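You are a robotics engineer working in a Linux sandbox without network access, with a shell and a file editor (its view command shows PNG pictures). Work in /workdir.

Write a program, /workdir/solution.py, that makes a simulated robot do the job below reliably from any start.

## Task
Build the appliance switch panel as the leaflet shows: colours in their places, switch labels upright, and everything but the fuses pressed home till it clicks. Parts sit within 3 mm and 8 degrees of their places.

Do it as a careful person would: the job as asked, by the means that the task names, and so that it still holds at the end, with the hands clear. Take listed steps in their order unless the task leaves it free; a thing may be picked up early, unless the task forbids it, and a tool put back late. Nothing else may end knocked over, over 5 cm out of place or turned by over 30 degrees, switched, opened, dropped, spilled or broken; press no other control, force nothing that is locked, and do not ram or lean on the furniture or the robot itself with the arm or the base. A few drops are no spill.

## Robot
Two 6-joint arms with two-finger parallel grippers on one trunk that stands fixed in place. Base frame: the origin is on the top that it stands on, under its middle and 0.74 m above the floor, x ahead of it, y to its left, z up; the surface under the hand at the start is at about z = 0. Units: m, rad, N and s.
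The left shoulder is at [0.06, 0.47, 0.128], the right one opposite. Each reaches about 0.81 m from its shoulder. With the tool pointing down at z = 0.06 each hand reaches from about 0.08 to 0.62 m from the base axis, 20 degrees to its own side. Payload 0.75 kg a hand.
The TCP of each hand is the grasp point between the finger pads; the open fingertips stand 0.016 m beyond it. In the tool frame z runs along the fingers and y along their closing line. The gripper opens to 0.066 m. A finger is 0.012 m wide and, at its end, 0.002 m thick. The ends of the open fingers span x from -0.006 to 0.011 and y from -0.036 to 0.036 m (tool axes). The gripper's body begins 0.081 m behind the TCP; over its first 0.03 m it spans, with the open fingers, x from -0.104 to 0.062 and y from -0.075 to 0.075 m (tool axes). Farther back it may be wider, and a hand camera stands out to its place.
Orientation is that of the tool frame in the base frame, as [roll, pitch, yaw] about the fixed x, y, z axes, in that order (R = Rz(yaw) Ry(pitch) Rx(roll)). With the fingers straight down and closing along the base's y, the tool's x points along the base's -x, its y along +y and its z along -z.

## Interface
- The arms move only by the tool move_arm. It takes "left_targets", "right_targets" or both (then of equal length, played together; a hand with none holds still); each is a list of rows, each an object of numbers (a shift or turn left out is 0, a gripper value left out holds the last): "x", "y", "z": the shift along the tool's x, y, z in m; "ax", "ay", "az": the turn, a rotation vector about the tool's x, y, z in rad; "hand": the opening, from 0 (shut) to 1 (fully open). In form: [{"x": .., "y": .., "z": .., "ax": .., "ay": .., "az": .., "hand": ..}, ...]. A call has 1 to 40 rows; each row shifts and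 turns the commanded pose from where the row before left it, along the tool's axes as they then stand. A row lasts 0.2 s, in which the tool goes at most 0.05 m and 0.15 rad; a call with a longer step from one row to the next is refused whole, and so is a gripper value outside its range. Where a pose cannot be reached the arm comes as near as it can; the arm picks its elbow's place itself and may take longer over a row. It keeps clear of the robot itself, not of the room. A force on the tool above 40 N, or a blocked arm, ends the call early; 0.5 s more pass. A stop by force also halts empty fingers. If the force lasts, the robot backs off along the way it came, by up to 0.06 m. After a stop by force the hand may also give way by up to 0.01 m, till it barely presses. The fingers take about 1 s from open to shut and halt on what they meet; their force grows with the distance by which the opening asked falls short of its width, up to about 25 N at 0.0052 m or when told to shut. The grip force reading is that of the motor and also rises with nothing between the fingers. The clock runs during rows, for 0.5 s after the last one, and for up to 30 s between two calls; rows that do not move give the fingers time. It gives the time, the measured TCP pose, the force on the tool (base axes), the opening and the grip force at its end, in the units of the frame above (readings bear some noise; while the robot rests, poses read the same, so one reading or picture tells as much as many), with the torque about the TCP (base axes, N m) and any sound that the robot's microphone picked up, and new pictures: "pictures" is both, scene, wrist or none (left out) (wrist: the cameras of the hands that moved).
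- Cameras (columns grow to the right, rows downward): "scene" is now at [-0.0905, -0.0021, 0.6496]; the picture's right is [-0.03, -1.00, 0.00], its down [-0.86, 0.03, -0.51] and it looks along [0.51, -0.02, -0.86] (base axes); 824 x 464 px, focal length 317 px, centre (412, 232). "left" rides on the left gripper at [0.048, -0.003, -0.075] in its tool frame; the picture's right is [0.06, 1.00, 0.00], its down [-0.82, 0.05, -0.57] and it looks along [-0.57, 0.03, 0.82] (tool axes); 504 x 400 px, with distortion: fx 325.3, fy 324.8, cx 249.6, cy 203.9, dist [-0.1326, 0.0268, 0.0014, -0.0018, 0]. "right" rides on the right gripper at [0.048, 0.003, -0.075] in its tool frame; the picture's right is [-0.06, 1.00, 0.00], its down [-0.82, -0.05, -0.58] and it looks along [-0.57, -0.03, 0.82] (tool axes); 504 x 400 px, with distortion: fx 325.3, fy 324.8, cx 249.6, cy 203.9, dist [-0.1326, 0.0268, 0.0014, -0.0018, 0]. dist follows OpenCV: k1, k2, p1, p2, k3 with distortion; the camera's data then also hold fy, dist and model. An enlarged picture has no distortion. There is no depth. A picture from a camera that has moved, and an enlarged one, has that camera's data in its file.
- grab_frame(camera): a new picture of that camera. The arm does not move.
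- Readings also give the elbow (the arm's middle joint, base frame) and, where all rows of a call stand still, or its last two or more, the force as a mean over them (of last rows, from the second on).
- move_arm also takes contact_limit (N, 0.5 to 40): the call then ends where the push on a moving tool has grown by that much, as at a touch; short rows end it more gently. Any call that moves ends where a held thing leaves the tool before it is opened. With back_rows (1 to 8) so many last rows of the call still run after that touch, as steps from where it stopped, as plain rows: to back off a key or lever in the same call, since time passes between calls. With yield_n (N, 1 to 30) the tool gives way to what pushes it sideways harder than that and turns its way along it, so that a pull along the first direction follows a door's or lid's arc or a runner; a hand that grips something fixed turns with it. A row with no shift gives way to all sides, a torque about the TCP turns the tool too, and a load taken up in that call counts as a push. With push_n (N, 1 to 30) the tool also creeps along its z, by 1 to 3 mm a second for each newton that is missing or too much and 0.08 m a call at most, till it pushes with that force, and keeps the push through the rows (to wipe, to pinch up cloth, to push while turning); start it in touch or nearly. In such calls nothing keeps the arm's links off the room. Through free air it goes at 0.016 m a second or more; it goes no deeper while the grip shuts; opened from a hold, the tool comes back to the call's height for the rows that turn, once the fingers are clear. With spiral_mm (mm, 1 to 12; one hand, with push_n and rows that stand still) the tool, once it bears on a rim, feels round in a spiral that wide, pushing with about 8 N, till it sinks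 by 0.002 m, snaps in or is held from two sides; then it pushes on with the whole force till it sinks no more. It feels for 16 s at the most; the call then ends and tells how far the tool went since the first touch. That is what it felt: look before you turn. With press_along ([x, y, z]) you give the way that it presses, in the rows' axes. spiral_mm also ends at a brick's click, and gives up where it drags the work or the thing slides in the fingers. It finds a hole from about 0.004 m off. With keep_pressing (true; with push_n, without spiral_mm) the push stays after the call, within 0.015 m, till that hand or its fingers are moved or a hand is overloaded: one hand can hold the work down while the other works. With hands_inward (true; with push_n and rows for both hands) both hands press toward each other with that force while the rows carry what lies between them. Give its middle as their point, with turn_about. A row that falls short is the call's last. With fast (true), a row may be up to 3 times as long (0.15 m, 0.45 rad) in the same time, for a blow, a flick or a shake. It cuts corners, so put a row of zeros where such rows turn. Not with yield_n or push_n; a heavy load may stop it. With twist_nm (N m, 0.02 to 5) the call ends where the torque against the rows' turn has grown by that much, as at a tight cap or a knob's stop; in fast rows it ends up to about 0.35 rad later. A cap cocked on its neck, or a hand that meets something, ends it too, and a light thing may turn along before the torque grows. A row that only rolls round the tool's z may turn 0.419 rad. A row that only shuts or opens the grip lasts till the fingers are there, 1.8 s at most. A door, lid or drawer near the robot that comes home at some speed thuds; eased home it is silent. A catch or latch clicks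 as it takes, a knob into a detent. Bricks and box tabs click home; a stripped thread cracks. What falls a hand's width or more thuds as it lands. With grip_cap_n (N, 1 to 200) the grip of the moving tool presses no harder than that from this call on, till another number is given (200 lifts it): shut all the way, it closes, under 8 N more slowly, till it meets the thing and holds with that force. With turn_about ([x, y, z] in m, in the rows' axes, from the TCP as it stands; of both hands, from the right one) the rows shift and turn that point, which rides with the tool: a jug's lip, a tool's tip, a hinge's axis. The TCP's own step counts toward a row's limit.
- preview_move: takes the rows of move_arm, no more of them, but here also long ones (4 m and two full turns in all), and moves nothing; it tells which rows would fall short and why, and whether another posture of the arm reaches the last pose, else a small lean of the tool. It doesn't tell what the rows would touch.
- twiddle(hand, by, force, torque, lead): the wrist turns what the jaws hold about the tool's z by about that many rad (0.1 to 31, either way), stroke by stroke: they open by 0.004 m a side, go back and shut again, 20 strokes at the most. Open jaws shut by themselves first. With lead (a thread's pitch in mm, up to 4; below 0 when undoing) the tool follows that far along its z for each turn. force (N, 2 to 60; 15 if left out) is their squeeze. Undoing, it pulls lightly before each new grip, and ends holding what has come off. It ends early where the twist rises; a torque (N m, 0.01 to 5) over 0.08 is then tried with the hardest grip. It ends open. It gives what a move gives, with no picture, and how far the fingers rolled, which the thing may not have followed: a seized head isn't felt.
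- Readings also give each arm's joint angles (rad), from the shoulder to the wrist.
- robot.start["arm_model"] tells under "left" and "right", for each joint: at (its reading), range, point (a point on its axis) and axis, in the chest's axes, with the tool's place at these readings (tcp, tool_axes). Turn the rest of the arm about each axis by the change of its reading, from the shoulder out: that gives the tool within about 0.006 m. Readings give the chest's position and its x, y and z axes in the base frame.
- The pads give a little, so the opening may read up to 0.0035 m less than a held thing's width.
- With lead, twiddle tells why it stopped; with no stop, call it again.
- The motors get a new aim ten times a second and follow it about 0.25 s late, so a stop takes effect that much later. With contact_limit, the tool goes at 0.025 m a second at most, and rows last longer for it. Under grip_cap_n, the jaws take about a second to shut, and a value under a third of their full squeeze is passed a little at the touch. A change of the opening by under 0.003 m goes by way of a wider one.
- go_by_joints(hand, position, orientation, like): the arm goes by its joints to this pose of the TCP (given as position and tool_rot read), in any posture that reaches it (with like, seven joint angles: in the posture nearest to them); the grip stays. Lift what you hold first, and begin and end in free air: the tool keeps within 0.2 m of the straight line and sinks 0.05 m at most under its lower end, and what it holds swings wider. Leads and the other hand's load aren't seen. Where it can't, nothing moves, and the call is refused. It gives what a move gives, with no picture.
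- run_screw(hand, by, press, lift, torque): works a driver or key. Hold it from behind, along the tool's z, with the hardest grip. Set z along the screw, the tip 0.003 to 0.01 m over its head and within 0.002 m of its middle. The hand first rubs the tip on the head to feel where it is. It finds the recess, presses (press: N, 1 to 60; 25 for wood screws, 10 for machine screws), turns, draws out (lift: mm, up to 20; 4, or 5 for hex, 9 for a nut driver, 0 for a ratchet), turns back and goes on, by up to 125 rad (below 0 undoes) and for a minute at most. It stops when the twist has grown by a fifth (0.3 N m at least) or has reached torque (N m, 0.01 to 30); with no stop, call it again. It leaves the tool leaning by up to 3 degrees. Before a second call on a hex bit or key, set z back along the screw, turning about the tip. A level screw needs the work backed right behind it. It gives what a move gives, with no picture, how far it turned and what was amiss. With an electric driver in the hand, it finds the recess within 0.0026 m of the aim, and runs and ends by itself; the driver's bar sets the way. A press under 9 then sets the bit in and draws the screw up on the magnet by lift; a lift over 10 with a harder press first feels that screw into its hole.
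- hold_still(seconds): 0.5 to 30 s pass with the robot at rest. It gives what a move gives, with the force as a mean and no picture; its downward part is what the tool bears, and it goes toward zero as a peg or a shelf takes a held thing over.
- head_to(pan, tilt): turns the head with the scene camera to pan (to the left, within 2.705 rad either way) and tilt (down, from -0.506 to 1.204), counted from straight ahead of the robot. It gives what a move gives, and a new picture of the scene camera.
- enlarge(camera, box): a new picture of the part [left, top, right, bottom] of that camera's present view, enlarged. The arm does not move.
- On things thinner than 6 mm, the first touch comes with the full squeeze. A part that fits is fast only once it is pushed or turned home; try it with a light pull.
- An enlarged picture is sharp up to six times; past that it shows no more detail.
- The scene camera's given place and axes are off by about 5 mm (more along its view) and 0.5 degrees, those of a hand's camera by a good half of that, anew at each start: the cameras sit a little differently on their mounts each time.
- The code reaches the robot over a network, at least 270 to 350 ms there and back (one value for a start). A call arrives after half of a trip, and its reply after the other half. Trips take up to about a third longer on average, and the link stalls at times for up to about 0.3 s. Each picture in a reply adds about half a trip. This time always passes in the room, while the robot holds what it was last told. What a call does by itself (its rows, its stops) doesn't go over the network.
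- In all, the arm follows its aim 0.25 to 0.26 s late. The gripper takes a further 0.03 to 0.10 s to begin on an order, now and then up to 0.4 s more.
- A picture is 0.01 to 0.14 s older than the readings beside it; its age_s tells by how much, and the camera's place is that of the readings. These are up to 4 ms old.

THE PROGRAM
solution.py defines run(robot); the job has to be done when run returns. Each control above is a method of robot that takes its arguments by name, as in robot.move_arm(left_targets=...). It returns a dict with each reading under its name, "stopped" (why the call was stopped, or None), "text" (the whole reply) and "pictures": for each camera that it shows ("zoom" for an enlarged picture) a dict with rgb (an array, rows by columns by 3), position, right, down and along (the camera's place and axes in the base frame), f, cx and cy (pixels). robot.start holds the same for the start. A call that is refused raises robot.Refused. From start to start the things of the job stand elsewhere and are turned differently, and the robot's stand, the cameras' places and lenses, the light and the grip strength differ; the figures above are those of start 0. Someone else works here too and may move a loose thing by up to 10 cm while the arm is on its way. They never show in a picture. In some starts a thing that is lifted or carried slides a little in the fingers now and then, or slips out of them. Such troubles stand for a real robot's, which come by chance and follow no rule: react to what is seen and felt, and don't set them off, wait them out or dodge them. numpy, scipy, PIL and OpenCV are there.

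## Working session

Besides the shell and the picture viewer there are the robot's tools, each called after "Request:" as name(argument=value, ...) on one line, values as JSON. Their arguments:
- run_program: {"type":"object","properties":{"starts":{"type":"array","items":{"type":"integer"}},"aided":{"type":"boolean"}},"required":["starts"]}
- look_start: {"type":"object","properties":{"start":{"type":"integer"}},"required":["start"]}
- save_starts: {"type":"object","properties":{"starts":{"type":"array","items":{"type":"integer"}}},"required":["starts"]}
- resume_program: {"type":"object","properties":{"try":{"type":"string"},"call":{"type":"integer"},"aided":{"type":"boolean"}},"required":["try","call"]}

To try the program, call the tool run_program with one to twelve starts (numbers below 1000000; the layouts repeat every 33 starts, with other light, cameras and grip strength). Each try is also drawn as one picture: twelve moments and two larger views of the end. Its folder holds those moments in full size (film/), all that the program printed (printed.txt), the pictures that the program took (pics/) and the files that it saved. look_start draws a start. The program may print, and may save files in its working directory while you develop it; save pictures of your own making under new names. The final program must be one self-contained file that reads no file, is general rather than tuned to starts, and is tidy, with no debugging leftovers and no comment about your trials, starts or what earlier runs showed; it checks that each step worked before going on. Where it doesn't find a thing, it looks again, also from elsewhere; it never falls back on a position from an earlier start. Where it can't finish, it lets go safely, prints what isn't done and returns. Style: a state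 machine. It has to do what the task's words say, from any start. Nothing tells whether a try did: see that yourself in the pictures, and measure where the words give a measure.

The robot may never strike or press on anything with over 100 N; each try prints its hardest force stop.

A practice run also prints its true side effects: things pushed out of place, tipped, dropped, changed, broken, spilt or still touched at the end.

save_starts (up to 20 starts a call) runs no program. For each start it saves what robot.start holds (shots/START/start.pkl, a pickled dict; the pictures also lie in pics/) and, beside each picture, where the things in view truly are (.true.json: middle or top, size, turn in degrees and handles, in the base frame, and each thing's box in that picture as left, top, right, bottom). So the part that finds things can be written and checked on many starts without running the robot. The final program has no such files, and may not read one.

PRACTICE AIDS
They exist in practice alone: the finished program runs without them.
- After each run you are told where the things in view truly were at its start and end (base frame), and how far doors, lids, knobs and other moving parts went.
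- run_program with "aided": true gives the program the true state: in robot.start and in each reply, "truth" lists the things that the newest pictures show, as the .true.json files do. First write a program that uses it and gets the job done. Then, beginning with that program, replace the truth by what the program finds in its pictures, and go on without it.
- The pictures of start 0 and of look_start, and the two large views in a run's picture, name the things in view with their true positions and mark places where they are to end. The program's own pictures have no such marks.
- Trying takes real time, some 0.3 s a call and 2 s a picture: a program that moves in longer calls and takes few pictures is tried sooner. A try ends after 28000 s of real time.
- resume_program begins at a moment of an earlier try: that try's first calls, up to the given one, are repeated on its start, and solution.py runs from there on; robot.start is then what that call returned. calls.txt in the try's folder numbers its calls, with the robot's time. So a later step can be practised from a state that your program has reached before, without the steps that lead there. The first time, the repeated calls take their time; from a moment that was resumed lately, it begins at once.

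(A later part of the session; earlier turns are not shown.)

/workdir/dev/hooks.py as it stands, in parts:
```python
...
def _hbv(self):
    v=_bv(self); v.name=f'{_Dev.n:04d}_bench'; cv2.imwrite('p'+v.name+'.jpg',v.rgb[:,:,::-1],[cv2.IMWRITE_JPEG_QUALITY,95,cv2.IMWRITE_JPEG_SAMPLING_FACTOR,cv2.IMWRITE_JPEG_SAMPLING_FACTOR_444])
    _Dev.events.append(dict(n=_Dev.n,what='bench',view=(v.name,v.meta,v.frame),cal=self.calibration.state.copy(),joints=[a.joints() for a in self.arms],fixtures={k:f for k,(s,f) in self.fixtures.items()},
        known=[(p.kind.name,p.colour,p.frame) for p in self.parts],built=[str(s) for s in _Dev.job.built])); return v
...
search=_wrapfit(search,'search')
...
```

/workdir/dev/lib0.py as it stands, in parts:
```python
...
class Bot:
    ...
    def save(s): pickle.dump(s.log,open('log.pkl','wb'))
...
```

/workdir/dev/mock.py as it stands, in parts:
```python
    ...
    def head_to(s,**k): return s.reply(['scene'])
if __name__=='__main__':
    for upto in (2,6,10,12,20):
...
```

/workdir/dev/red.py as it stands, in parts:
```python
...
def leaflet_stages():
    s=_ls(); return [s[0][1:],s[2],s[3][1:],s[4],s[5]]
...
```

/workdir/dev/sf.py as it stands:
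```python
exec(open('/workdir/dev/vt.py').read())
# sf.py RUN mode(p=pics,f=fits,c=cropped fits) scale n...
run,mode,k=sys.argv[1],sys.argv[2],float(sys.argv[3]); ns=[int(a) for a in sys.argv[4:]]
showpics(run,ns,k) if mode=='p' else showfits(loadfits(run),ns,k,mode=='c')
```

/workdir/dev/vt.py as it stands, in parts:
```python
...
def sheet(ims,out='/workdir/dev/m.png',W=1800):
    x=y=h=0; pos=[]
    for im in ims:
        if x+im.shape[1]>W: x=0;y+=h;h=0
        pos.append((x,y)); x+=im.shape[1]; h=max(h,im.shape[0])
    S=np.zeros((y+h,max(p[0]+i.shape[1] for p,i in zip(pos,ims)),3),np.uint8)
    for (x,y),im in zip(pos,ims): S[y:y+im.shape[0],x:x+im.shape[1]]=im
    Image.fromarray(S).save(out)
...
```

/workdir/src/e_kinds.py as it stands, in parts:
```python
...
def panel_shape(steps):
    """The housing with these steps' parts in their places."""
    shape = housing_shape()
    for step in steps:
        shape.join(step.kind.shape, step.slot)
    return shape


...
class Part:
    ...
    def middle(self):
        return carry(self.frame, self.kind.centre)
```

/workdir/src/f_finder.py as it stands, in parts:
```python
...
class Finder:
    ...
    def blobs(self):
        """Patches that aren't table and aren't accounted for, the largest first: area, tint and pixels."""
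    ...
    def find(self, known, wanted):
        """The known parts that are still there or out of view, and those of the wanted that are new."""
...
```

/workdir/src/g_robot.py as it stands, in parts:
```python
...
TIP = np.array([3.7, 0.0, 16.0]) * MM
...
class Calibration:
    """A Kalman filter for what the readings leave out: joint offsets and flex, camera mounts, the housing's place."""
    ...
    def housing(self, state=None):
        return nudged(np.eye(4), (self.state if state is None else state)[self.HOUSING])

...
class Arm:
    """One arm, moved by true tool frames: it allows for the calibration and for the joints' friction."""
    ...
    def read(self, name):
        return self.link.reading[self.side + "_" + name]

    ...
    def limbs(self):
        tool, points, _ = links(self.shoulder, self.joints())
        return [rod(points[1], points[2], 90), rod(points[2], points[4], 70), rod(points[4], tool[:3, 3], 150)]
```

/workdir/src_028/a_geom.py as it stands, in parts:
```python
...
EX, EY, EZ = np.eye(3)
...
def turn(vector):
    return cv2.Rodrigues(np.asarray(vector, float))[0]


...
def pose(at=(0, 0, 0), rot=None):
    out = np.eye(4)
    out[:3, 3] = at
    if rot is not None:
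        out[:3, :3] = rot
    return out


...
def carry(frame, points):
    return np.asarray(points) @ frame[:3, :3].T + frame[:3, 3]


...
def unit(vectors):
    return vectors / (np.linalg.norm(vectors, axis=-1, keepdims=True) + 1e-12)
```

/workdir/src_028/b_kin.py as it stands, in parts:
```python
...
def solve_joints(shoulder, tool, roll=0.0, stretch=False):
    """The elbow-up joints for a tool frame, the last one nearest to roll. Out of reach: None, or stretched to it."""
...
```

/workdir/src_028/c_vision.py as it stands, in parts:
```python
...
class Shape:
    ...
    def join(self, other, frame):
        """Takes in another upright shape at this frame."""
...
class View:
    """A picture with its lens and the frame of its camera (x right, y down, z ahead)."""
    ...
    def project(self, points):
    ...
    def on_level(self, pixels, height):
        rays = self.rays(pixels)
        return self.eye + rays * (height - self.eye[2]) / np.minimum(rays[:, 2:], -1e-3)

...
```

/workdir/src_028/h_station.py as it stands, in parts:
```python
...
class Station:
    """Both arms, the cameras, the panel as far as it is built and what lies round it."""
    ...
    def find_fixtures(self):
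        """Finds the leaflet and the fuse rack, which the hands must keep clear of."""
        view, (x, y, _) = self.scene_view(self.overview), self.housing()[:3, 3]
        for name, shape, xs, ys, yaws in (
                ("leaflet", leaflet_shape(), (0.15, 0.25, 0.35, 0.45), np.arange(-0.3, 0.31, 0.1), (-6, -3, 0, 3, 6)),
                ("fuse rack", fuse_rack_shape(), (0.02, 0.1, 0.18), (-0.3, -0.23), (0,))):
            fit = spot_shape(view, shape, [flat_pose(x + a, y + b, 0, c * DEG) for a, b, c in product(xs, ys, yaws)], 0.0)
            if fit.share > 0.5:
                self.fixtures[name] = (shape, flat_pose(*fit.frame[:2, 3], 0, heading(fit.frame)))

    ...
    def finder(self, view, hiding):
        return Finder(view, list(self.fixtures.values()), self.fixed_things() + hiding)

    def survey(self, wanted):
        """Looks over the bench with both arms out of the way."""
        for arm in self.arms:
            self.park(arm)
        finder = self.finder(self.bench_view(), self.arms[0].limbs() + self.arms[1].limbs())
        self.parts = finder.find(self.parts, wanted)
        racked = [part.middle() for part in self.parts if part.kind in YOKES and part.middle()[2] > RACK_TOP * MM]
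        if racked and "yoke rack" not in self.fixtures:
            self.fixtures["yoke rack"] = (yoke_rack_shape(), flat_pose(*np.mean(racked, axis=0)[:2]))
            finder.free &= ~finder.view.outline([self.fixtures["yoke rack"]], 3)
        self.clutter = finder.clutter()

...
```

```bash
cd /workdir; cat > dev/pv.py <<'E'
import re,glob,sys
for run in sys.argv[1:]:
  for f in sorted(glob.glob('runs/%s_start*/log.txt'%run)):
    L=open(f).read().split('\n'); cur=''
    for i,l in enumerate(L):
        if '== ' in l: cur=re.sub(r'\s+',' ',l.split('==')[1])
        m=re.search(r'held (True|False) ([\d. ]*)\[(.*)\]',l)
        if m:
            d=list(map(float,m.group(3).split())); fresh='grasp >' in L[i+1]
            if m.group(1)=='False' or (abs(d[4])>5 or max(map(abs,d[:3]))>(3 if fresh else 1.5)): print(f[5:16],l.split()[0],'F' if fresh else ' ',m.group(1),d,'|',cur[:130])
E
python3 dev/pv.py 017 019 031
```

```text
017_start1/ [106]   True [1.6, 0.0, 2.2, -0.1, 0.3, 0.3] |  grey fuse yoke -> grey fuse yoke | left tilt 35 yaw -90>-90 open 61 cost 3.5 at [366. 137. 14.] elb 1.99 0.96 
017_start1/ [140]   True [0.8, 0.2, 1.6, -0.5, 0.7, -0.2] |  orange switch -> orange switch for place 1 | right tilt 10 yaw 86>-90 open 47 cost 0.9 at [184. 115. -1.] elb 0.82 1.18 
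017_start1/ [261]   True [1.0, -0.1, 1.6, 0.1, -2.4, 0.2] |  yellow switch -> yellow switch for place 4 | left tilt 35 yaw -1>-90 open 47 cost 2.8 at [462. 175. -1.] elb 1.83 0.93 
017_start12 [119]   True [0.4, 0.3, 4.4, -0.4, 0.6, -0.8] |  blue switch -> blue switch for place 2 | left tilt 5 yaw 97>-90 open 47 cost 0.3 at [287. 380. -1.] elb 2.39 1.25 
017_start12 [501]   True [0.5, 0.2, -1.9, 0.1, -0.6, -0.0] |  brown fuse -> brown fuse for place 3 | right tilt 10 yaw 30>45 open 25 cost 1.3 at [ 309. -281. 0.] elb 2.30 1.08 
017_start16 [521]   True [0.6, 0.1, -1.9, 0.1, -0.5, -0.0] |  brown fuse -> brown fuse for place 3 | right tilt 5 yaw 15>45 open 25 cost 0.8 at [ 390. -405. 0.] elb 2.14 1.44 
017_start16 [548]   True [0.7, 0.1, -1.9, 0.1, -0.2, -0.0] |  red fuse -> red fuse for place 4 | right tilt 5 yaw 30>45 open 25 cost 0.8 at [ 550. -194. 0.] elb 0.99 1.56 
017_start18 [401]   True [-4.9, 0.0, -2.8, -0.2, -30.5, -0.7] |  white fuse cover -> white fuse cover | right tilt -15 yaw 21>-90 open 66 cost 1.3 at [ 221. -391. 1.] elb 2.48 1.12 
017_start2/ [469]   True [-1.9, -0.5, -5.2, -0.4, -31.2, -0.3] |  brown fuse -> brown fuse for place 1 | left tilt 15 yaw -45>-45 open 25 cost 1.6 at [516. 59. 0.] elb 0.86 1.56 
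017_start5/ [473]   True [-3.5, 0.1, -1.8, -0.8, -24.3, 0.4] |  white fuse cover -> white fuse cover | right tilt -25 yaw -86>-91 open 66 cost 1.9 at [ 188. -569. -0.] elb 2.51 1.73 
017_start7/ [380]   True [-5.9, -0.2, -0.8, 0.7, -31.8, -0.8] |  white switch cover -> white switch cover | right tilt 5 yaw 58>90 open 66 cost 0.7 at [ 87. -306. 0.] elb 2.74 1.16 
017_start8/ [47]   True [1.6, 0.2, 1.9, 0.0, 0.4, 0.2] |  grey switch yoke -> grey switch yoke | right tilt 25 yaw 90>89 open 61 cost 1.7 at [287. 132. 13.] elb 0.89 1.93 
017_start8/ [233]   True [0.3, -0.3, 3.0, 0.3, 0.2, -0.1] |  green switch -> green switch for place 3 | right tilt 5 yaw 90>89 open 47 cost 0.1 at [129. 58. -0.] elb 1.21 1.69 
017_start9/ [75] F False [0.0, 0.0, 0.0, 0.0, 0.0, 0.0] |  grey fuse yoke -> grey fuse yoke | left tilt 25 yaw -94>-90 open 61 cost 2.2 at [370. 183. 14.] elb 1.97 1.02 
017_start9/ [191]   True [1.3, -0.2, 5.2, 0.3, -1.0, -0.0] |  green switch -> green switch for place 3 | left tilt 19 yaw -125>-90 open 47 cost 1.0 at [304. 353. -1.] elb 2.28 1.07 
019_start35 [276]   True [0.3, 0.2, -1.9, 0.1, -1.2, -0.1] |  red fuse -> red fuse for place 4 | right tilt 15 yaw 45>45 open 25 cost 1.6 at [ 334. -134. 0.] elb 1.91 1.07 
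019_start38 [69]   True [0.6, 0.0, 2.3, 0.0, 0.8, 0.0] |  orange barrel -> orange barrel for place 1 | right tilt 5 yaw 75>59 open 36 cost 0.0 at [195. 53. -0.] elb 1.15 1.21 
019_start38 [165]   True [-0.3, -0.0, 4.2, 0.2, 4.8, -0.1] |  yellow barrel -> yellow barrel for place 4 | right tilt 5 yaw 75>59 open 36 cost 0.0 at [129. -79. -0.] elb 1.90 1.59 
019_start38 [191]   True [0.3, 0.0, 5.5, -0.3, -0.1, 0.0] |  white fuse cover -> white fuse cover | right tilt 5 yaw -35>89 open 66 cost 0.2 at [ 330. -282. 1.] elb 2.16 1.42 
019_start38 [649]   True [-1.1, 0.5, 1.3, -0.2, -10.1, -0.2] |  brown fuse -> brown fuse for place 3 | right tilt -10 yaw 90>-1 open 25 cost 1.5 at [ 154. -367. 0.] elb 2.65 1.23 
019_start44 [254]   True [2.6, 0.4, -2.1, 0.2, 2.9, -0.1] |  brown fuse -> brown fuse for place 3 | right tilt 5 yaw 45>61 open 25 cost 0.8 at [ 231. -247. 0.] elb 2.34 1.72 
019_start44 [267]   True [-2.8, -0.4, -1.1, 0.5, -5.9, -0.1] |  brown fuse -> brown fuse for place 3 | right tilt 5 yaw 45>61 open 25 cost 0.8 at [ 231. -247. 0.] elb 2.34 1.72 
031_start38 [284]   True [2.9, -0.7, -2.1, 1.6, 25.2, -1.0] |  white fuse cover -> white fuse cover | right tilt 30 yaw 93>89 open 66 cost 1.7 at [ 190. -566. 1.] elb 2.49 1.77 
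031_start38 [312]   False [0.0, 0.0, 0.0, 0.0, 0.0, 0.0] |  white fuse cover -> white fuse cover | right tilt -25 yaw -87>-91 open 66 cost 2.2 at [ 173. -562. 1.] elb 2.56 1.73 
031_start46 [218]   True [0.4, 0.0, 4.9, -0.1, 0.1, -0.2] |  white fuse cover -> white fuse cover | right tilt 5 yaw 31>91 open 66 cost 0.1 at [ 333. -489. -0.] elb 2.39 1.24 
031_start46 [255]   True [0.7, 0.2, -2.3, 0.0, -0.6, -0.0] |  brown fuse -> brown fuse for place 1 | left tilt 5 yaw -150>-59 open 25 cost 1.0 at [341. -1. -0.] elb 0.98 1.45 
031_start49 [242]   True [0.4, 0.0, 4.5, 0.0, 0.1, -0.1] |  white fuse cover -> white fuse cover | right tilt 5 yaw -24>90 open 66 cost 0.1 at [ 343. -572. -0.] elb 2.30 1.41 
031_start51 [235]   True [-5.3, 0.1, -2.7, -0.6, -32.6, -0.4] |  white fuse cover -> white fuse cover | right tilt -15 yaw 22>-90 open 66 cost 1.3 at [ 222. -391. 0.] elb 2.48 1.12 
```

```bash
cd /workdir; cat > dev/pth.py <<'E'
exec(open('/workdir/dev/vt.py').read())
np.set_printoptions(linewidth=200,suppress=True,precision=0)
# pth.py RUN n : path of the ends of a held long part during the move before call n
def path(run,n,tilt):
    L=pickle.load(open(f'/workdir/runs/{run}/log.pkl','rb')); D={d['n']:d for d in L}
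    k=max((j for j in range(n-2,n+1) if D[j]['call']=='move_arm'),key=lambda j:len(list(D[j]['kw'].values())[0]))
    ks=[j for j in range(n-2,n+1) if D[j]['call']=='move_arm' and len(list(D[j]['kw'].values())[0])>3 and j>n-2]
    side=[a for a in D[k]['kw'] if 'targets' in a][0][:-8]; d=D[ks[0]-1]
    T=pose(d[side+'_position'],Rotation.from_euler('xyz',d[side+'_tool_rot']).as_matrix()); sh=np.array([.06,.47 if side=='left' else -.47,0])
    ax=T[:3,:3].T@unit(np.cross(EZ,T[:3,1])); out=[]
    for j in ks:
        for r in D[j]['kw'][side+'_targets']:
            T=T@pose([r.get(a,0) for a in 'xyz'],turn(np.array([r.get(a,0) for a in('ax','ay','az')])))
            P=carry(T,np.array([TIP*.8+s*ax*.078+t*EY*.026 for s in np.linspace(-1,1,9) for t in(-1,0,1)]))-sh; rr=np.hypot(P[:,0],P[:,1]); i=rr.argmin()
            q=solve_joints(sh+EZ*.128,T,stretch=True); loc=turn(-EZ*q[0])@P[i]
            out.append('%.0f(%.0f,%.0f)@%.0f'%(rr[i]*1e3,loc[0]*1e3,loc[1]*1e3,P[i,2]*1e3))
    print(run,n,' '.join(out[:26]))
for a in (('017_start18',401,0),('017_start5',473,0),('017_start7',380,0),('031_start38',284,0),('031_start38',312,0),('031_start38',349,0)): path(*a)
E
python3 dev/pth.py; python3 -c "
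from PIL import Image
a=Image.open('runs/031_start38/film/05_346s.png'); print(a.size); a.save('dev/m2.png')"
```

```text
017_start18 401 94(92,-20)@39 94(92,-20)@49 94(92,-20)@67 94(92,-20)@89 94(92,-20)@112 94(92,-20)@130 94(92,-20)@140 94(92,-19)@142 99(97,-16)@140 102(101,-13)@140 106(105,-10)@140 110(110,-6)@140 116(116,-2)@140 124(124,4)@139 134(133,11)@139 146(145,20)@139 160(158,29)@138 178(173,40)@138 198(191,52)@137 220(210,65)@137 245(233,78)@136 273(257,91)@135 302(284,103)@135 332(312,114)@134 361(350,86)@134 384(380,54)@135
017_start5 473 97(76,60)@35 97(76,60)@45 97(76,60)@63 97(76,60)@85 97(76,61)@108 98(76,61)@125 98(76,61)@135 98(76,62)@140 103(81,64)@137 106(84,66)@137 110(87,68)@137 115(90,71)@137 120(95,74)@136 126(100,77)@136 134(106,81)@136 142(113,86)@136 152(121,91)@136 163(131,97)@136 176(142,104)@136 190(154,111)@136 205(168,118)@136 222(193,109)@136 238(208,116)@136 255(232,106)@136 271(255,93)@136 286(275,80)@136
017_start7 380 87(87,-4)@38 87(87,-4)@48 87(87,-4)@65 87(86,-4)@88 86(86,-4)@110 86(86,-4)@128 86(86,-4)@138 87(87,-4)@140 92(92,-5)@139 96(96,-6)@139 102(101,-7)@139 108(107,-8)@139 116(115,-9)@139 125(125,-11)@139 136(136,-13)@139 150(149,-15)@138 165(164,-18)@138 183(182,-20)@138 202(201,-23)@138 220(220,-1)@138 240(240,-4)@138 260(259,19)@138 280(280,15)@138 300(300,11)@138 320(320,8)@139 339(339,4)@139
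031_start38 284 98(75,63)@36 98(75,63)@46 98(74,63)@63 98(74,64)@85 98(74,64)@106 98(74,64)@123 99(74,65)@133 99(74,65)@138 104(79,67)@134 107(82,70)@134 111(85,72)@134 116(88,75)@134 121(93,78)@134 127(98,82)@134 135(104,86)@133 143(111,91)@133 153(119,97)@133 164(128,103)@133 177(139,110)@133 191(151,118)@133 207(164,126)@133 223(189,117)@133 239(204,125)@133 256(229,115)@133 272(251,103)@133 287(272,90)@132
031_start38 312 74(61,42)@35 74(61,42)@45 74(61,42)@63 74(60,42)@85 74(60,43)@108 74(60,43)@125 74(60,43)@136 75(60,44)@139 80(65,46)@137 83(68,48)@137 87(71,51)@137 92(74,53)@137 97(79,56)@137 103(83,60)@137 110(89,64)@137 118(96,69)@137 128(104,75)@137 139(113,81)@137 152(123,88)@137 165(135,96)@137 181(147,104)@137 197(162,113)@137 215(177,122)@137 233(204,114)@137 252(229,104)@137 269(252,93)@136
031_start38 349 90(86,27)@36 90(86,27)@46 90(86,27)@63 90(85,28)@85 90(85,28)@108 90(85,28)@125 90(85,28)@135 90(86,29)@138 95(90,31)@136 98(93,32)@136 101(95,34)@136 105(99,37)@136 110(103,39)@136 115(107,43)@136 122(113,46)@136 129(119,50)@136 138(126,55)@136 147(135,60)@136 159(144,66)@135 171(155,73)@135 185(167,79)@136 200(180,87)@136 216(194,94)@136 233(210,101)@136 251(227,108)@137 270(252,97)@136
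(640, 400)
```

View /workdir/dev/m2.png

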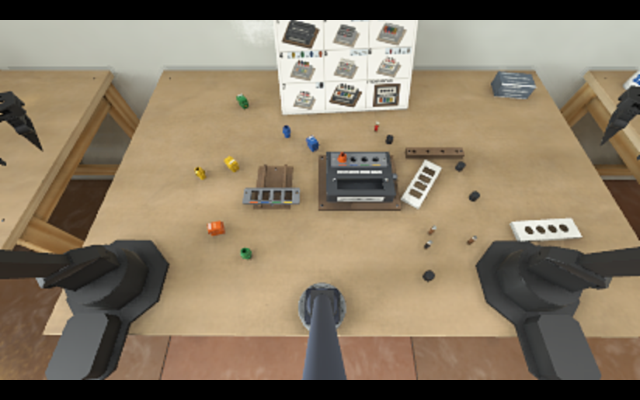

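```bash
cd /workdir; grep -n "fuse" runs/031_start49/log.txt | grep -E "fit|missing|==" | cut -c1-150 | sed -e 's/  */ /g' | head -50; python3 - <<'E'
exec(open('/workdir/dev/vt.py').read())
ims=[]
for run,spots in (('031_start49',[(.44,-.177)]),('019_start41',[(.336,-.218)])):
    E=pickle.load(open(f'runs/{run}/events.pkl','rb'))
    for e in (E[0],E[-1]):
        name,meta,frame=e['view']; v=View(dict(meta,rgb=np.array(Image.open(f'runs/{run}/p{name}.jpg'))),frame)
        u,w=v.project([(*spots[0],.02)])[0].astype(int); ims.append(cv2.resize(v.rgb[w-70:w+70,u-100:u+100],None,fx=2.2,fy=2.2,interpolation=cv2.INTER_CUBIC))
sheet(ims)
E
```

```text
2:[36] survey > search 13 parts, missing [('fuse', 'black')], clutter [[166.0, -286.0], [684.0, -624.0], [274.0, 132.0], [117.0, 172.0], [198.0, 317.0
3:[37] fit fuse black 0.49 [ 6.5 22.1 -0. 0. 0. -0. ]
4:[37] fit fuse black 0.49 [-5.7 -2.3 -0. 0. 0. -0. ]
5:[37] fit fuse black 0.64 [-3.6 -9.1 -0. 0. 0. 0. ]
7:[37] plan > approach == grey fuse yoke -> grey fuse yoke | right tilt 35 yaw 90>90 open 61 cost 3.1 at [365. 134. 14.] elb 0.82 1.81 
9:[39] fit fuse yoke grey 0.91 [ 2. 0. 0.5 -0.1 -0. -0.1]
11:[40] fit fuse yoke grey 0.89 [ 0.3 -0.1 -0. -0. -0.1 0. ]
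117:[177] survey > search 9 parts, missing [('fuse', 'black')], clutter [[165.0, -286.0], [684.0, -623.0], [273.0, 132.0], [116.0, 172.0], [197.0, 318
118:[178] fit fuse black 0.49 [ 6.5 22.5 0. 0. 0. 0.1]
119:[178] fit fuse black 0.50 [-6.6 -2.9 0. 0. 0. 0.1]
120:[178] fit fuse black 0.65 [-3.8 -9.1 -0. 0. 0. 0.1]
151:[233] plan > approach == white fuse cover -> white fuse cover | right tilt 5 yaw -24>90 open 66 cost 0.1 at [ 343. -572. -0.] elb 2.30 1.41 
153:[235] fit fuse cover white 0.93 [-2.4 4.8 1.1 0.2 -0.3 -0. ]
155:[236] fit fuse cover white 0.90 [-0.2 -0.1 0.1 0.1 -0. -0.1]
178:[266] plan > approach == brown fuse -> brown fuse for place 1 | right tilt 5 yaw 30>45 open 25 cost 0.9 at [ 489. -188. 0.] elb 1.33 1.18 
179:[268] fit fuse brown 0.86 [-0.1 0.8 1.8 0.2 -0. -0.3]
180:[269] fit fuse brown 0.88 [-0.5 -0.4 0.8 0.1 -0.2 -0.3]
200:[286] plan > approach == brown fuse -> brown fuse for place 3 | right tilt 5 yaw 15>45 open 25 cost 0.8 at [ 389. -406. 0.] elb 2.15 1.45 
201:[288] fit fuse brown 0.77 [-1.2 2.2 1.2 0.1 -0.1 0.3]
202:[289] fit fuse brown 0.76 [ 0.1 -0.4 -0.9 0.1 0.1 0.3]
224:[308] plan > approach == red fuse -> red fuse for place 4 | right tilt 5 yaw 30>45 open 25 cost 0.8 at [ 549. -195. 0.] elb 1.00 1.56 
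225:[310] fit fuse red 0.84 [ 0.7 1.5 0.9 0.1 0. -0.2]
226:[311] fit fuse red 0.85 [-0.4 -0.4 0.9 0. -0.1 -0.1]
```

View /workdir/dev/m.png

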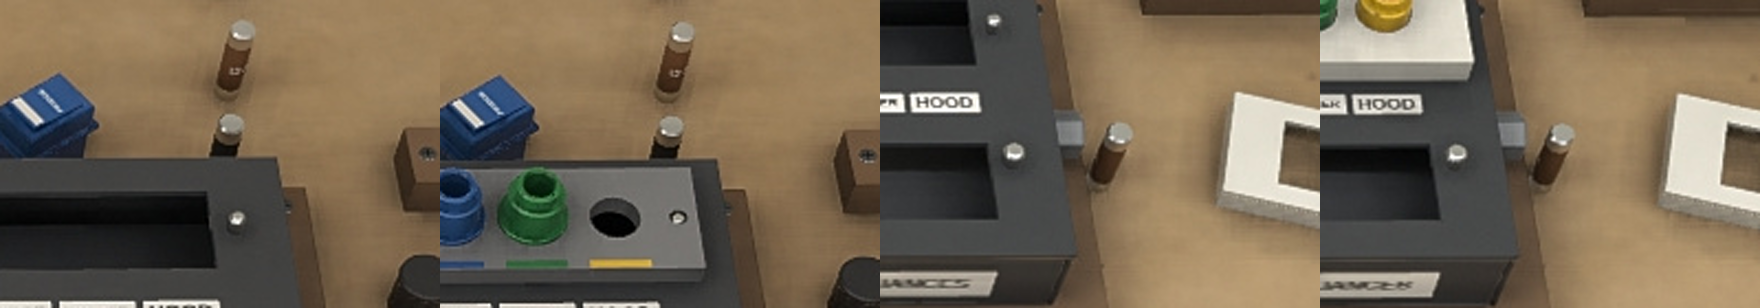

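```bash
cd /workdir; grep -n -E "survey >|search >|plan > (search|finish)|fuse black" runs/031_start49/log.txt | cut -c1-110 | sed -e 's/  */ /g' | tail -32; python3 dev/sf.py 031_start49 p 1 37 178; cat dev/c4.py
```

```text
2:[36] survey > search 13 parts, missing [('fuse', 'black')], clutter [[166.0, -286.0], [684.0, -624.0], [274.
3:[37] fit fuse black 0.49 [ 6.5 22.1 -0. 0. 0. -0. ]
4:[37] fit fuse black 0.49 [-5.7 -2.3 -0. 0. 0. -0. ]
5:[37] fit fuse black 0.64 [-3.6 -9.1 -0. 0. 0. 0. ]
6:[37] search > plan 14 parts, missing [], clutter [[166.0, -286.0], [684.0, -624.0], [274.0, 132.0], [117.0, 
117:[177] survey > search 9 parts, missing [('fuse', 'black')], clutter [[165.0, -286.0], [684.0, -623.0], [27
118:[178] fit fuse black 0.49 [ 6.5 22.5 0. 0. 0. 0.1]
119:[178] fit fuse black 0.50 [-6.6 -2.9 0. 0. 0. 0.1]
120:[178] fit fuse black 0.65 [-3.8 -9.1 -0. 0. 0. 0.1]
121:[178] search > plan 10 parts, missing [], clutter [[165.0, -286.0], [684.0, -623.0], [273.0, 132.0], [116.
247:[329] plan > search 
248:[329] search > plan 5 parts, missing [], clutter [[165.0, -286.0], [684.0, -623.0], [273.0, 132.0], [116.0
249:[329] plan > search 
250:[329] search > plan 5 parts, missing [], clutter [[165.0, -286.0], [684.0, -623.0], [273.0, 132.0], [116.0
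251:[329] plan > finish 
exec(open('/workdir/dev/vt.py').read())
import time
def robot_things():
    out=[]
    for sy in (1,-1):
        sh=np.array([.06,.47*sy,.128]); yaw=35*DEG*sy
        q=solve_joints(sh,pose(sh+(0.27*math.cos(yaw),.27*math.sin(yaw),.09),tool_rot(yaw))); out+=arm_things(sh,q)
    return out+mast_things()
def rod(a,b,width):
    way=unit(b-a); return block_shape(width,-width/2,norm(b-a)/MM+width/2),pose(a,turn(unit(np.cross(EZ,way))*math.acos(np.clip(way[2],-1,1))))
def arm_things(sh,q):
    tool,P,A=links(sh,q); foot=pose(sh*(1,1,0))
    return [(block_shape(232,0,10),foot),(block_shape(156,0,200),foot),rod(P[1],P[2],90),rod(P[2],P[4],70),rod(P[4],tool[:3,3],150)]
def mast_things(): return [(block_shape(106,0,45),np.eye(4)),(block_shape(80,0,95),np.eye(4)),rod(np.array([0,0,.09]),np.array([-.09,0,.5]),44)]
ims=[]
for s in map(int,sys.argv[1:]):
    v,H=bigview(s); t0=time.time()
    leaf=leaflet_shape(); d=f'/workdir/runs/009_start{s}'; L=pickle.load(open(d+'/log.pkl','rb')); pv=pview(d,'0005_scene',L[4]['pics']['scene'],v.frame)
    tried=sorted((slide(pv,leaf,flat_pose(x,y,0,yaw*DEG),(),24) for x in np.arange(.45,.8,.1) for y in np.arange(-.2,.21,.1) for yaw in (-6,-3,0,3,6)),key=lambda t:-t[0])
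    fits=[]
    for _,f in tried[:6]:
        x,y,z=pv.on_level(pv.project(f[:3,3]),0)[0]; fits.append(search([pv],leaf,flat_pose(x,y,0,heading(f)),belief((.03,.03,.002),(.003,.02,.1)),6,keep=1))
    lf=max(fits,key=lambda f:f.share); print(s,'leaflet',round(lf.share,2),gap(H,lf.frame)*U,round(time.time()-t0,1))
    hid=[(housing_shape(),H)]+robot_things(); fix=[(leaf,lf.frame)]
    F=Finder(v,fix,hid); t1=time.time()
    wanted=Counter((st.kind,st.colour) for st in sum(leaflet_stages(),[]))
    parts=F.find([],wanted); t2=time.time()
    print('  missing',[(k.name,c,n) for (k,c),n in (wanted-Counter((p.kind,p.colour) for p in parts)).items()],'extra',[(k.name,c,n) for (k,c),n in (Counter((p.kind,p.colour) for p in parts)-wanted).items()],round(t1-t0,1),round(t2-t1,1))
    sc={}
    for p in parts: sc.setdefault(p.kind.name.split()[-1],[]).append(float(round(p.score,2)))
    print('  ',sc)
    E=[]; off=np.median([min(((p.middle()-t['centre']) for p in parts),key=norm) for t in things(s)],0)
    for t in things(s):
        p=min(parts,key=lambda p:norm(p.middle()-off-t['centre'])); e=(p.middle()-off-t['centre'])*1e3
        dy=wrap((heading(p.frame)-(t['yaw']+90)*DEG)*(2*math.pi/p.kind.period))*p.kind.period/2/math.pi/DEG if p.kind.period else 0
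        if norm(e)>5 or abs(dy)>4 or p.kind.name.split()[-1] not in t['name']: print('   off',t['name'],p.colour,p.kind.name,e,round(dy))
        else: E.append(e)
    print('   mean err',off*1e3,np.std(E,0),'left',[(round(a),n,v.on_level(px.mean(0),0)[0][:2].round(2).tolist()) for a,n,px in F.blobs()])
    im=v.rgb.copy(); im[~F.free]=im[~F.free]//2+np.uint8([0,0,60]); im[F.free&(F.tint>0)]=(255,0,255); ims.append(cv2.resize(im[150:1150,200:2300],None,fx=.47,fy=.47,interpolation=cv2.INTER_AREA))
sheet(ims,W=2000)
```

View /workdir/dev/m.png

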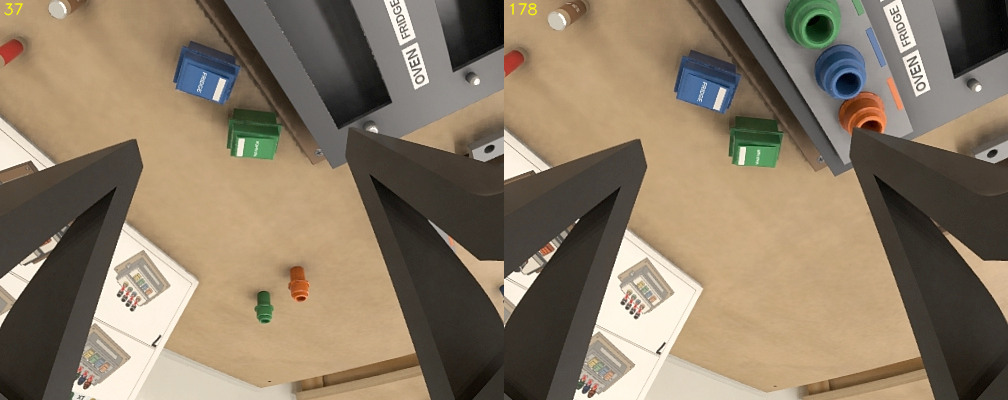

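```bash
cd /workdir; nproc; sed -n 1,52p src/d_parts.py; cat > dev/fr.py <<'E'
exec(open('/workdir/dev/vt.py').read())
import time,multiprocessing as mp
cv2.setNumThreads(1)
class FakeArm:
    def __init__(s,sy,q): s.shoulder=np.array([.06,.47*sy,.128]); s.q=q
    def joints(s): return s.q
    foot=Arm.foot; limbs=Arm.limbs
def setup(run,k=0):
    e=pickle.load(open(f'/workdir/runs/{run}/events.pkl','rb'))[k]; name,meta,frame=e['view']
    v=View(dict(meta,rgb=np.array(Image.open(f'/workdir/runs/{run}/p{name}.jpg'))),frame)
    S=Station.__new__(Station); S.calibration=Calibration(); S.calibration.state=e['cal']; S.arms=[FakeArm(1,e['joints'][0]),FakeArm(-1,e['joints'][1])]
    shapes={'leaflet':leaflet_shape,'fuse rack':fuse_rack_shape,'yoke rack':yoke_rack_shape}
    S.fixtures={k:(shapes[k](),f) for k,f in e['fixtures'].items()}; steps=sum(leaflet_stages(),[]); built=[s for s in steps if str(s) in e['built']]
    S.panel=panel_shape(built); S.parts=[]; S.clutter=[]
    return S,v,Counter((s.kind,s.colour) for s in steps if s not in built)
def one(run):
    S,v,wanted=setup(run); t=time.process_time(); F=S.finder(v,S.arms[0].limbs()+S.arms[1].limbs()); parts=F.find([],wanted); have=Counter((p.kind,p.colour) for p in parts)
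    H=S.housing()[:2,3]
    return '%s H%s %.0fs miss %s extra %s weak %s left %s'%(run,(H*1e3).round().astype(int),time.process_time()-t,[c+' '+k.name for (k,c) in (wanted-have).elements()],[str(c)+' '+k.name for (k,c) in (have-wanted).elements()],
      ['%s %s %.2f %s'%(p.colour,p.kind.name,p.score,(p.middle()[:2]*1e3).round().astype(int)) for p in parts if p.score<.7],
      ['%d%s%s'%(a,n[0],(v.on_level(px.mean(0),.02)[0][:2]*1e3).round().astype(int)) for a,n,px in F.blobs() if a<12000][:5] if wanted-have else '')
if __name__=='__main__' and sys.argv[0].endswith('fr.py'):
    runs=[p.split('/')[3] for a in sys.argv[1:] for p in sorted(glob.glob(f'/workdir/runs/{a}*/events.pkl'))]
    for r in mp.Pool().imap(one,runs): print(r)
E
time OMP_NUM_THREADS=1 OPENBLAS_NUM_THREADS=1 python3 dev/fr.py 017 019 031 | sed -e 's/  */ /g' -e "s/'//g"
```

```text
2
# ---------------------------------------------------------------- the kit and its surroundings, in mm

SLOTS = (45, 15, -15, -45)
ROW = 37
DECK = 52
RACK_TOP = 14
RIM = ((0, 1), (1, 0))


def housing_shape():
    """The origin is the middle of the deck."""
    shape = Shape(3.0)
    shape.rect((0, 0, 0), (142, 176), RIM)
    shape.box((142, 176), -41, 0)
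    shape.rect((0, 0, -41), (180, 220), RIM, weight=0.5)
    shape.box((180, 220), -DECK, -41)
    shape.box((22, 16), -36, -14, at=(0, -95))
    for x in (-ROW, ROW):
        shape.rect((x, 0, 0), (36, 120), bright=1)
    for y in SLOTS:
        shape.rect((0, y, 0), (9.2, 27.2), bright=-1, weight=2)
    shape.spacing = 1.5
    for x, y, width in ((ROW, 68, 8), (ROW, -68, 5.4), (9 - ROW, 68, 5.4), (9 - ROW, -68, 8)):
        shape.tier(width, 0, 11, None, 1.5, weight=0.3, at=(x, y))
    return shape


def yoke_shape(fused):
    shape = Shape(2.0)
    shape.tier((46, 150), 0, 8)
    for y in SLOTS:
        if fused:
            shape.ring((0, y, 8), 18.2)
        else:
            shape.rect((0, y, 8), (32.6, 20.6))
        shape.rect((-21.1, y, 8), (3.6, 22))
    for y in (68, -68):
        shape.ring((0 if fused else 9, y, 8), 8.7 if (y > 0) == fused else 6.2)
    return shape


def cover_shape(fused):
    shape = Shape(2.0)
    shape.tier((52, 156), 0, 13)
    for y in SLOTS:
        if fused:
            shape.ring((0, y, 13), 22.6, bright=1)
        else:
            shape.rect((0, y, 13), (32.9, 23.1), bright=1)
    return shape


017_start1 H[343 -99] 14s miss [] extra [] weak [] left 
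017_start12 H[337 1] 20s miss [] extra [] weak [] left 
017_start14 H[334 1] 23s miss [] extra [] weak [] left 
017_start16 H[ 341 -101] 19s miss [black fuse] extra [] weak [] left [3636p[ 703 -636], 66p[ 456 -182]]
017_start17 H[338 1] 20s miss [] extra [] weak [orange barrel 0.69 [428 391]] left 
017_start18 H[347 1] 22s miss [brown fuse] extra [] weak [] left [4134p[ 704 -552], 201p[333 253], 192p[-29 538], 178p[57 -3], 174p[333 195]]
017_start19 H[ 343 -102] 17s miss [brown fuse] extra [None fuse] weak [] left [3396p[ 701 -634], 104p[ -30 -535], 90p[-29 535]]
017_start2 H[343 53] 21s miss [] extra [] weak [] left 
017_start5 H[ 339 -103] 23s miss [] extra [] weak [] left 
017_start7 H[338 1] 26s miss [] extra [] weak [] left 
017_start8 H[ 340 -103] 18s miss [red fuse] extra [None fuse] weak [] left [3393p[ 699 -639], 112p[-32 533], 110p[ -31 -535]]
017_start9 H[346 -51] 20s miss [] extra [] weak [] left 
019_start33 H[342 1] 23s miss [] extra [] weak [] left 
019_start34 H[342 -99] 20s miss [] extra [] weak [] left 
019_start35 H[343 52] 18s miss [] extra [] weak [] left 
019_start36 H[341 -99] 20s miss [black fuse] extra [None fuse] weak [] left [3709p[ 702 -635], 30p[258 133]]
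019_start37 H[243 -51] 32s miss [yellow switch] extra [] weak [] left [11290p[ 637 -611], 1822p[ 728 -456], 820p[730 365], 396y[62 89], 130p[ -31 -535]]
019_start38 H[ 340 -102] 16s miss [white fuse cover] extra [white switch cover] weak [white switch cover 0.61 [ 187 -568]] left [3894p[ 698 -638]]
019_start39 H[ 294 -102] 24s miss [] extra [] weak [] left 
019_start41 H[ 341 -103] 18s miss [red fuse] extra [None fuse] weak [] left [3574p[ 699 -638], 105p[-31 534], 102p[ -30 -536]]
019_start42 H[345 -52] 17s miss [] extra [] weak [] left 
019_start43 H[ 292 -148] 17s miss [] extra [] weak [] left 
019_start44 H[244 -99] 23s miss [] extra [] weak [] left 
019_start45 H[337 1] 20s miss [] extra [] weak [] left 
031_start34 H[342 -99] 20s miss [] extra [] weak [] left 
031_start36 H[342 -99] 20s miss [black fuse] extra [None fuse] weak [] left [3800p[ 701 -636], 28p[259 133]]
031_start38 H[ 339 -102] 16s miss [white fuse cover] extra [white switch cover] weak [white switch cover 0.61 [ 187 -567]] left [3835p[ 698 -638]]
031_start40 H[339 1] 24s miss [] extra [] weak [] left 
031_start42 H[345 -52] 18s miss [] extra [] weak [] left 
031_start46 H[238 0] 24s miss [] extra [] weak [] left 
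031_start47 H[334 1] 25s miss [] extra [] weak [orange barrel 0.70 [449 230]] left 
031_start48 H[289 -49] 21s miss [] extra [] weak [] left 
031_start49 H[ 341 -101] 17s miss [black fuse] extra [] weak [] left [3030p[ 698 -635], 109p[ -28 -538], 62p[ 456 -183], 53p[-29 534], 25p[329 96]]
031_start50 H[338 1] 23s miss [] extra [] weak [] left 
031_start51 H[346 1] 26s miss [brown fuse] extra [] weak [] left [4320p[ 707 -550], 234p[ 704 -676], 234b[ 310 -678], 206p[ 645 -678], 130b[ 384 -677]]
031_start52 H[ 343 -102] 18s miss [brown fuse] extra [None fuse] weak [] left [3346p[ 701 -637]]
real	6m24.505s
user	12m18.932s
sys	0m6.380s
```

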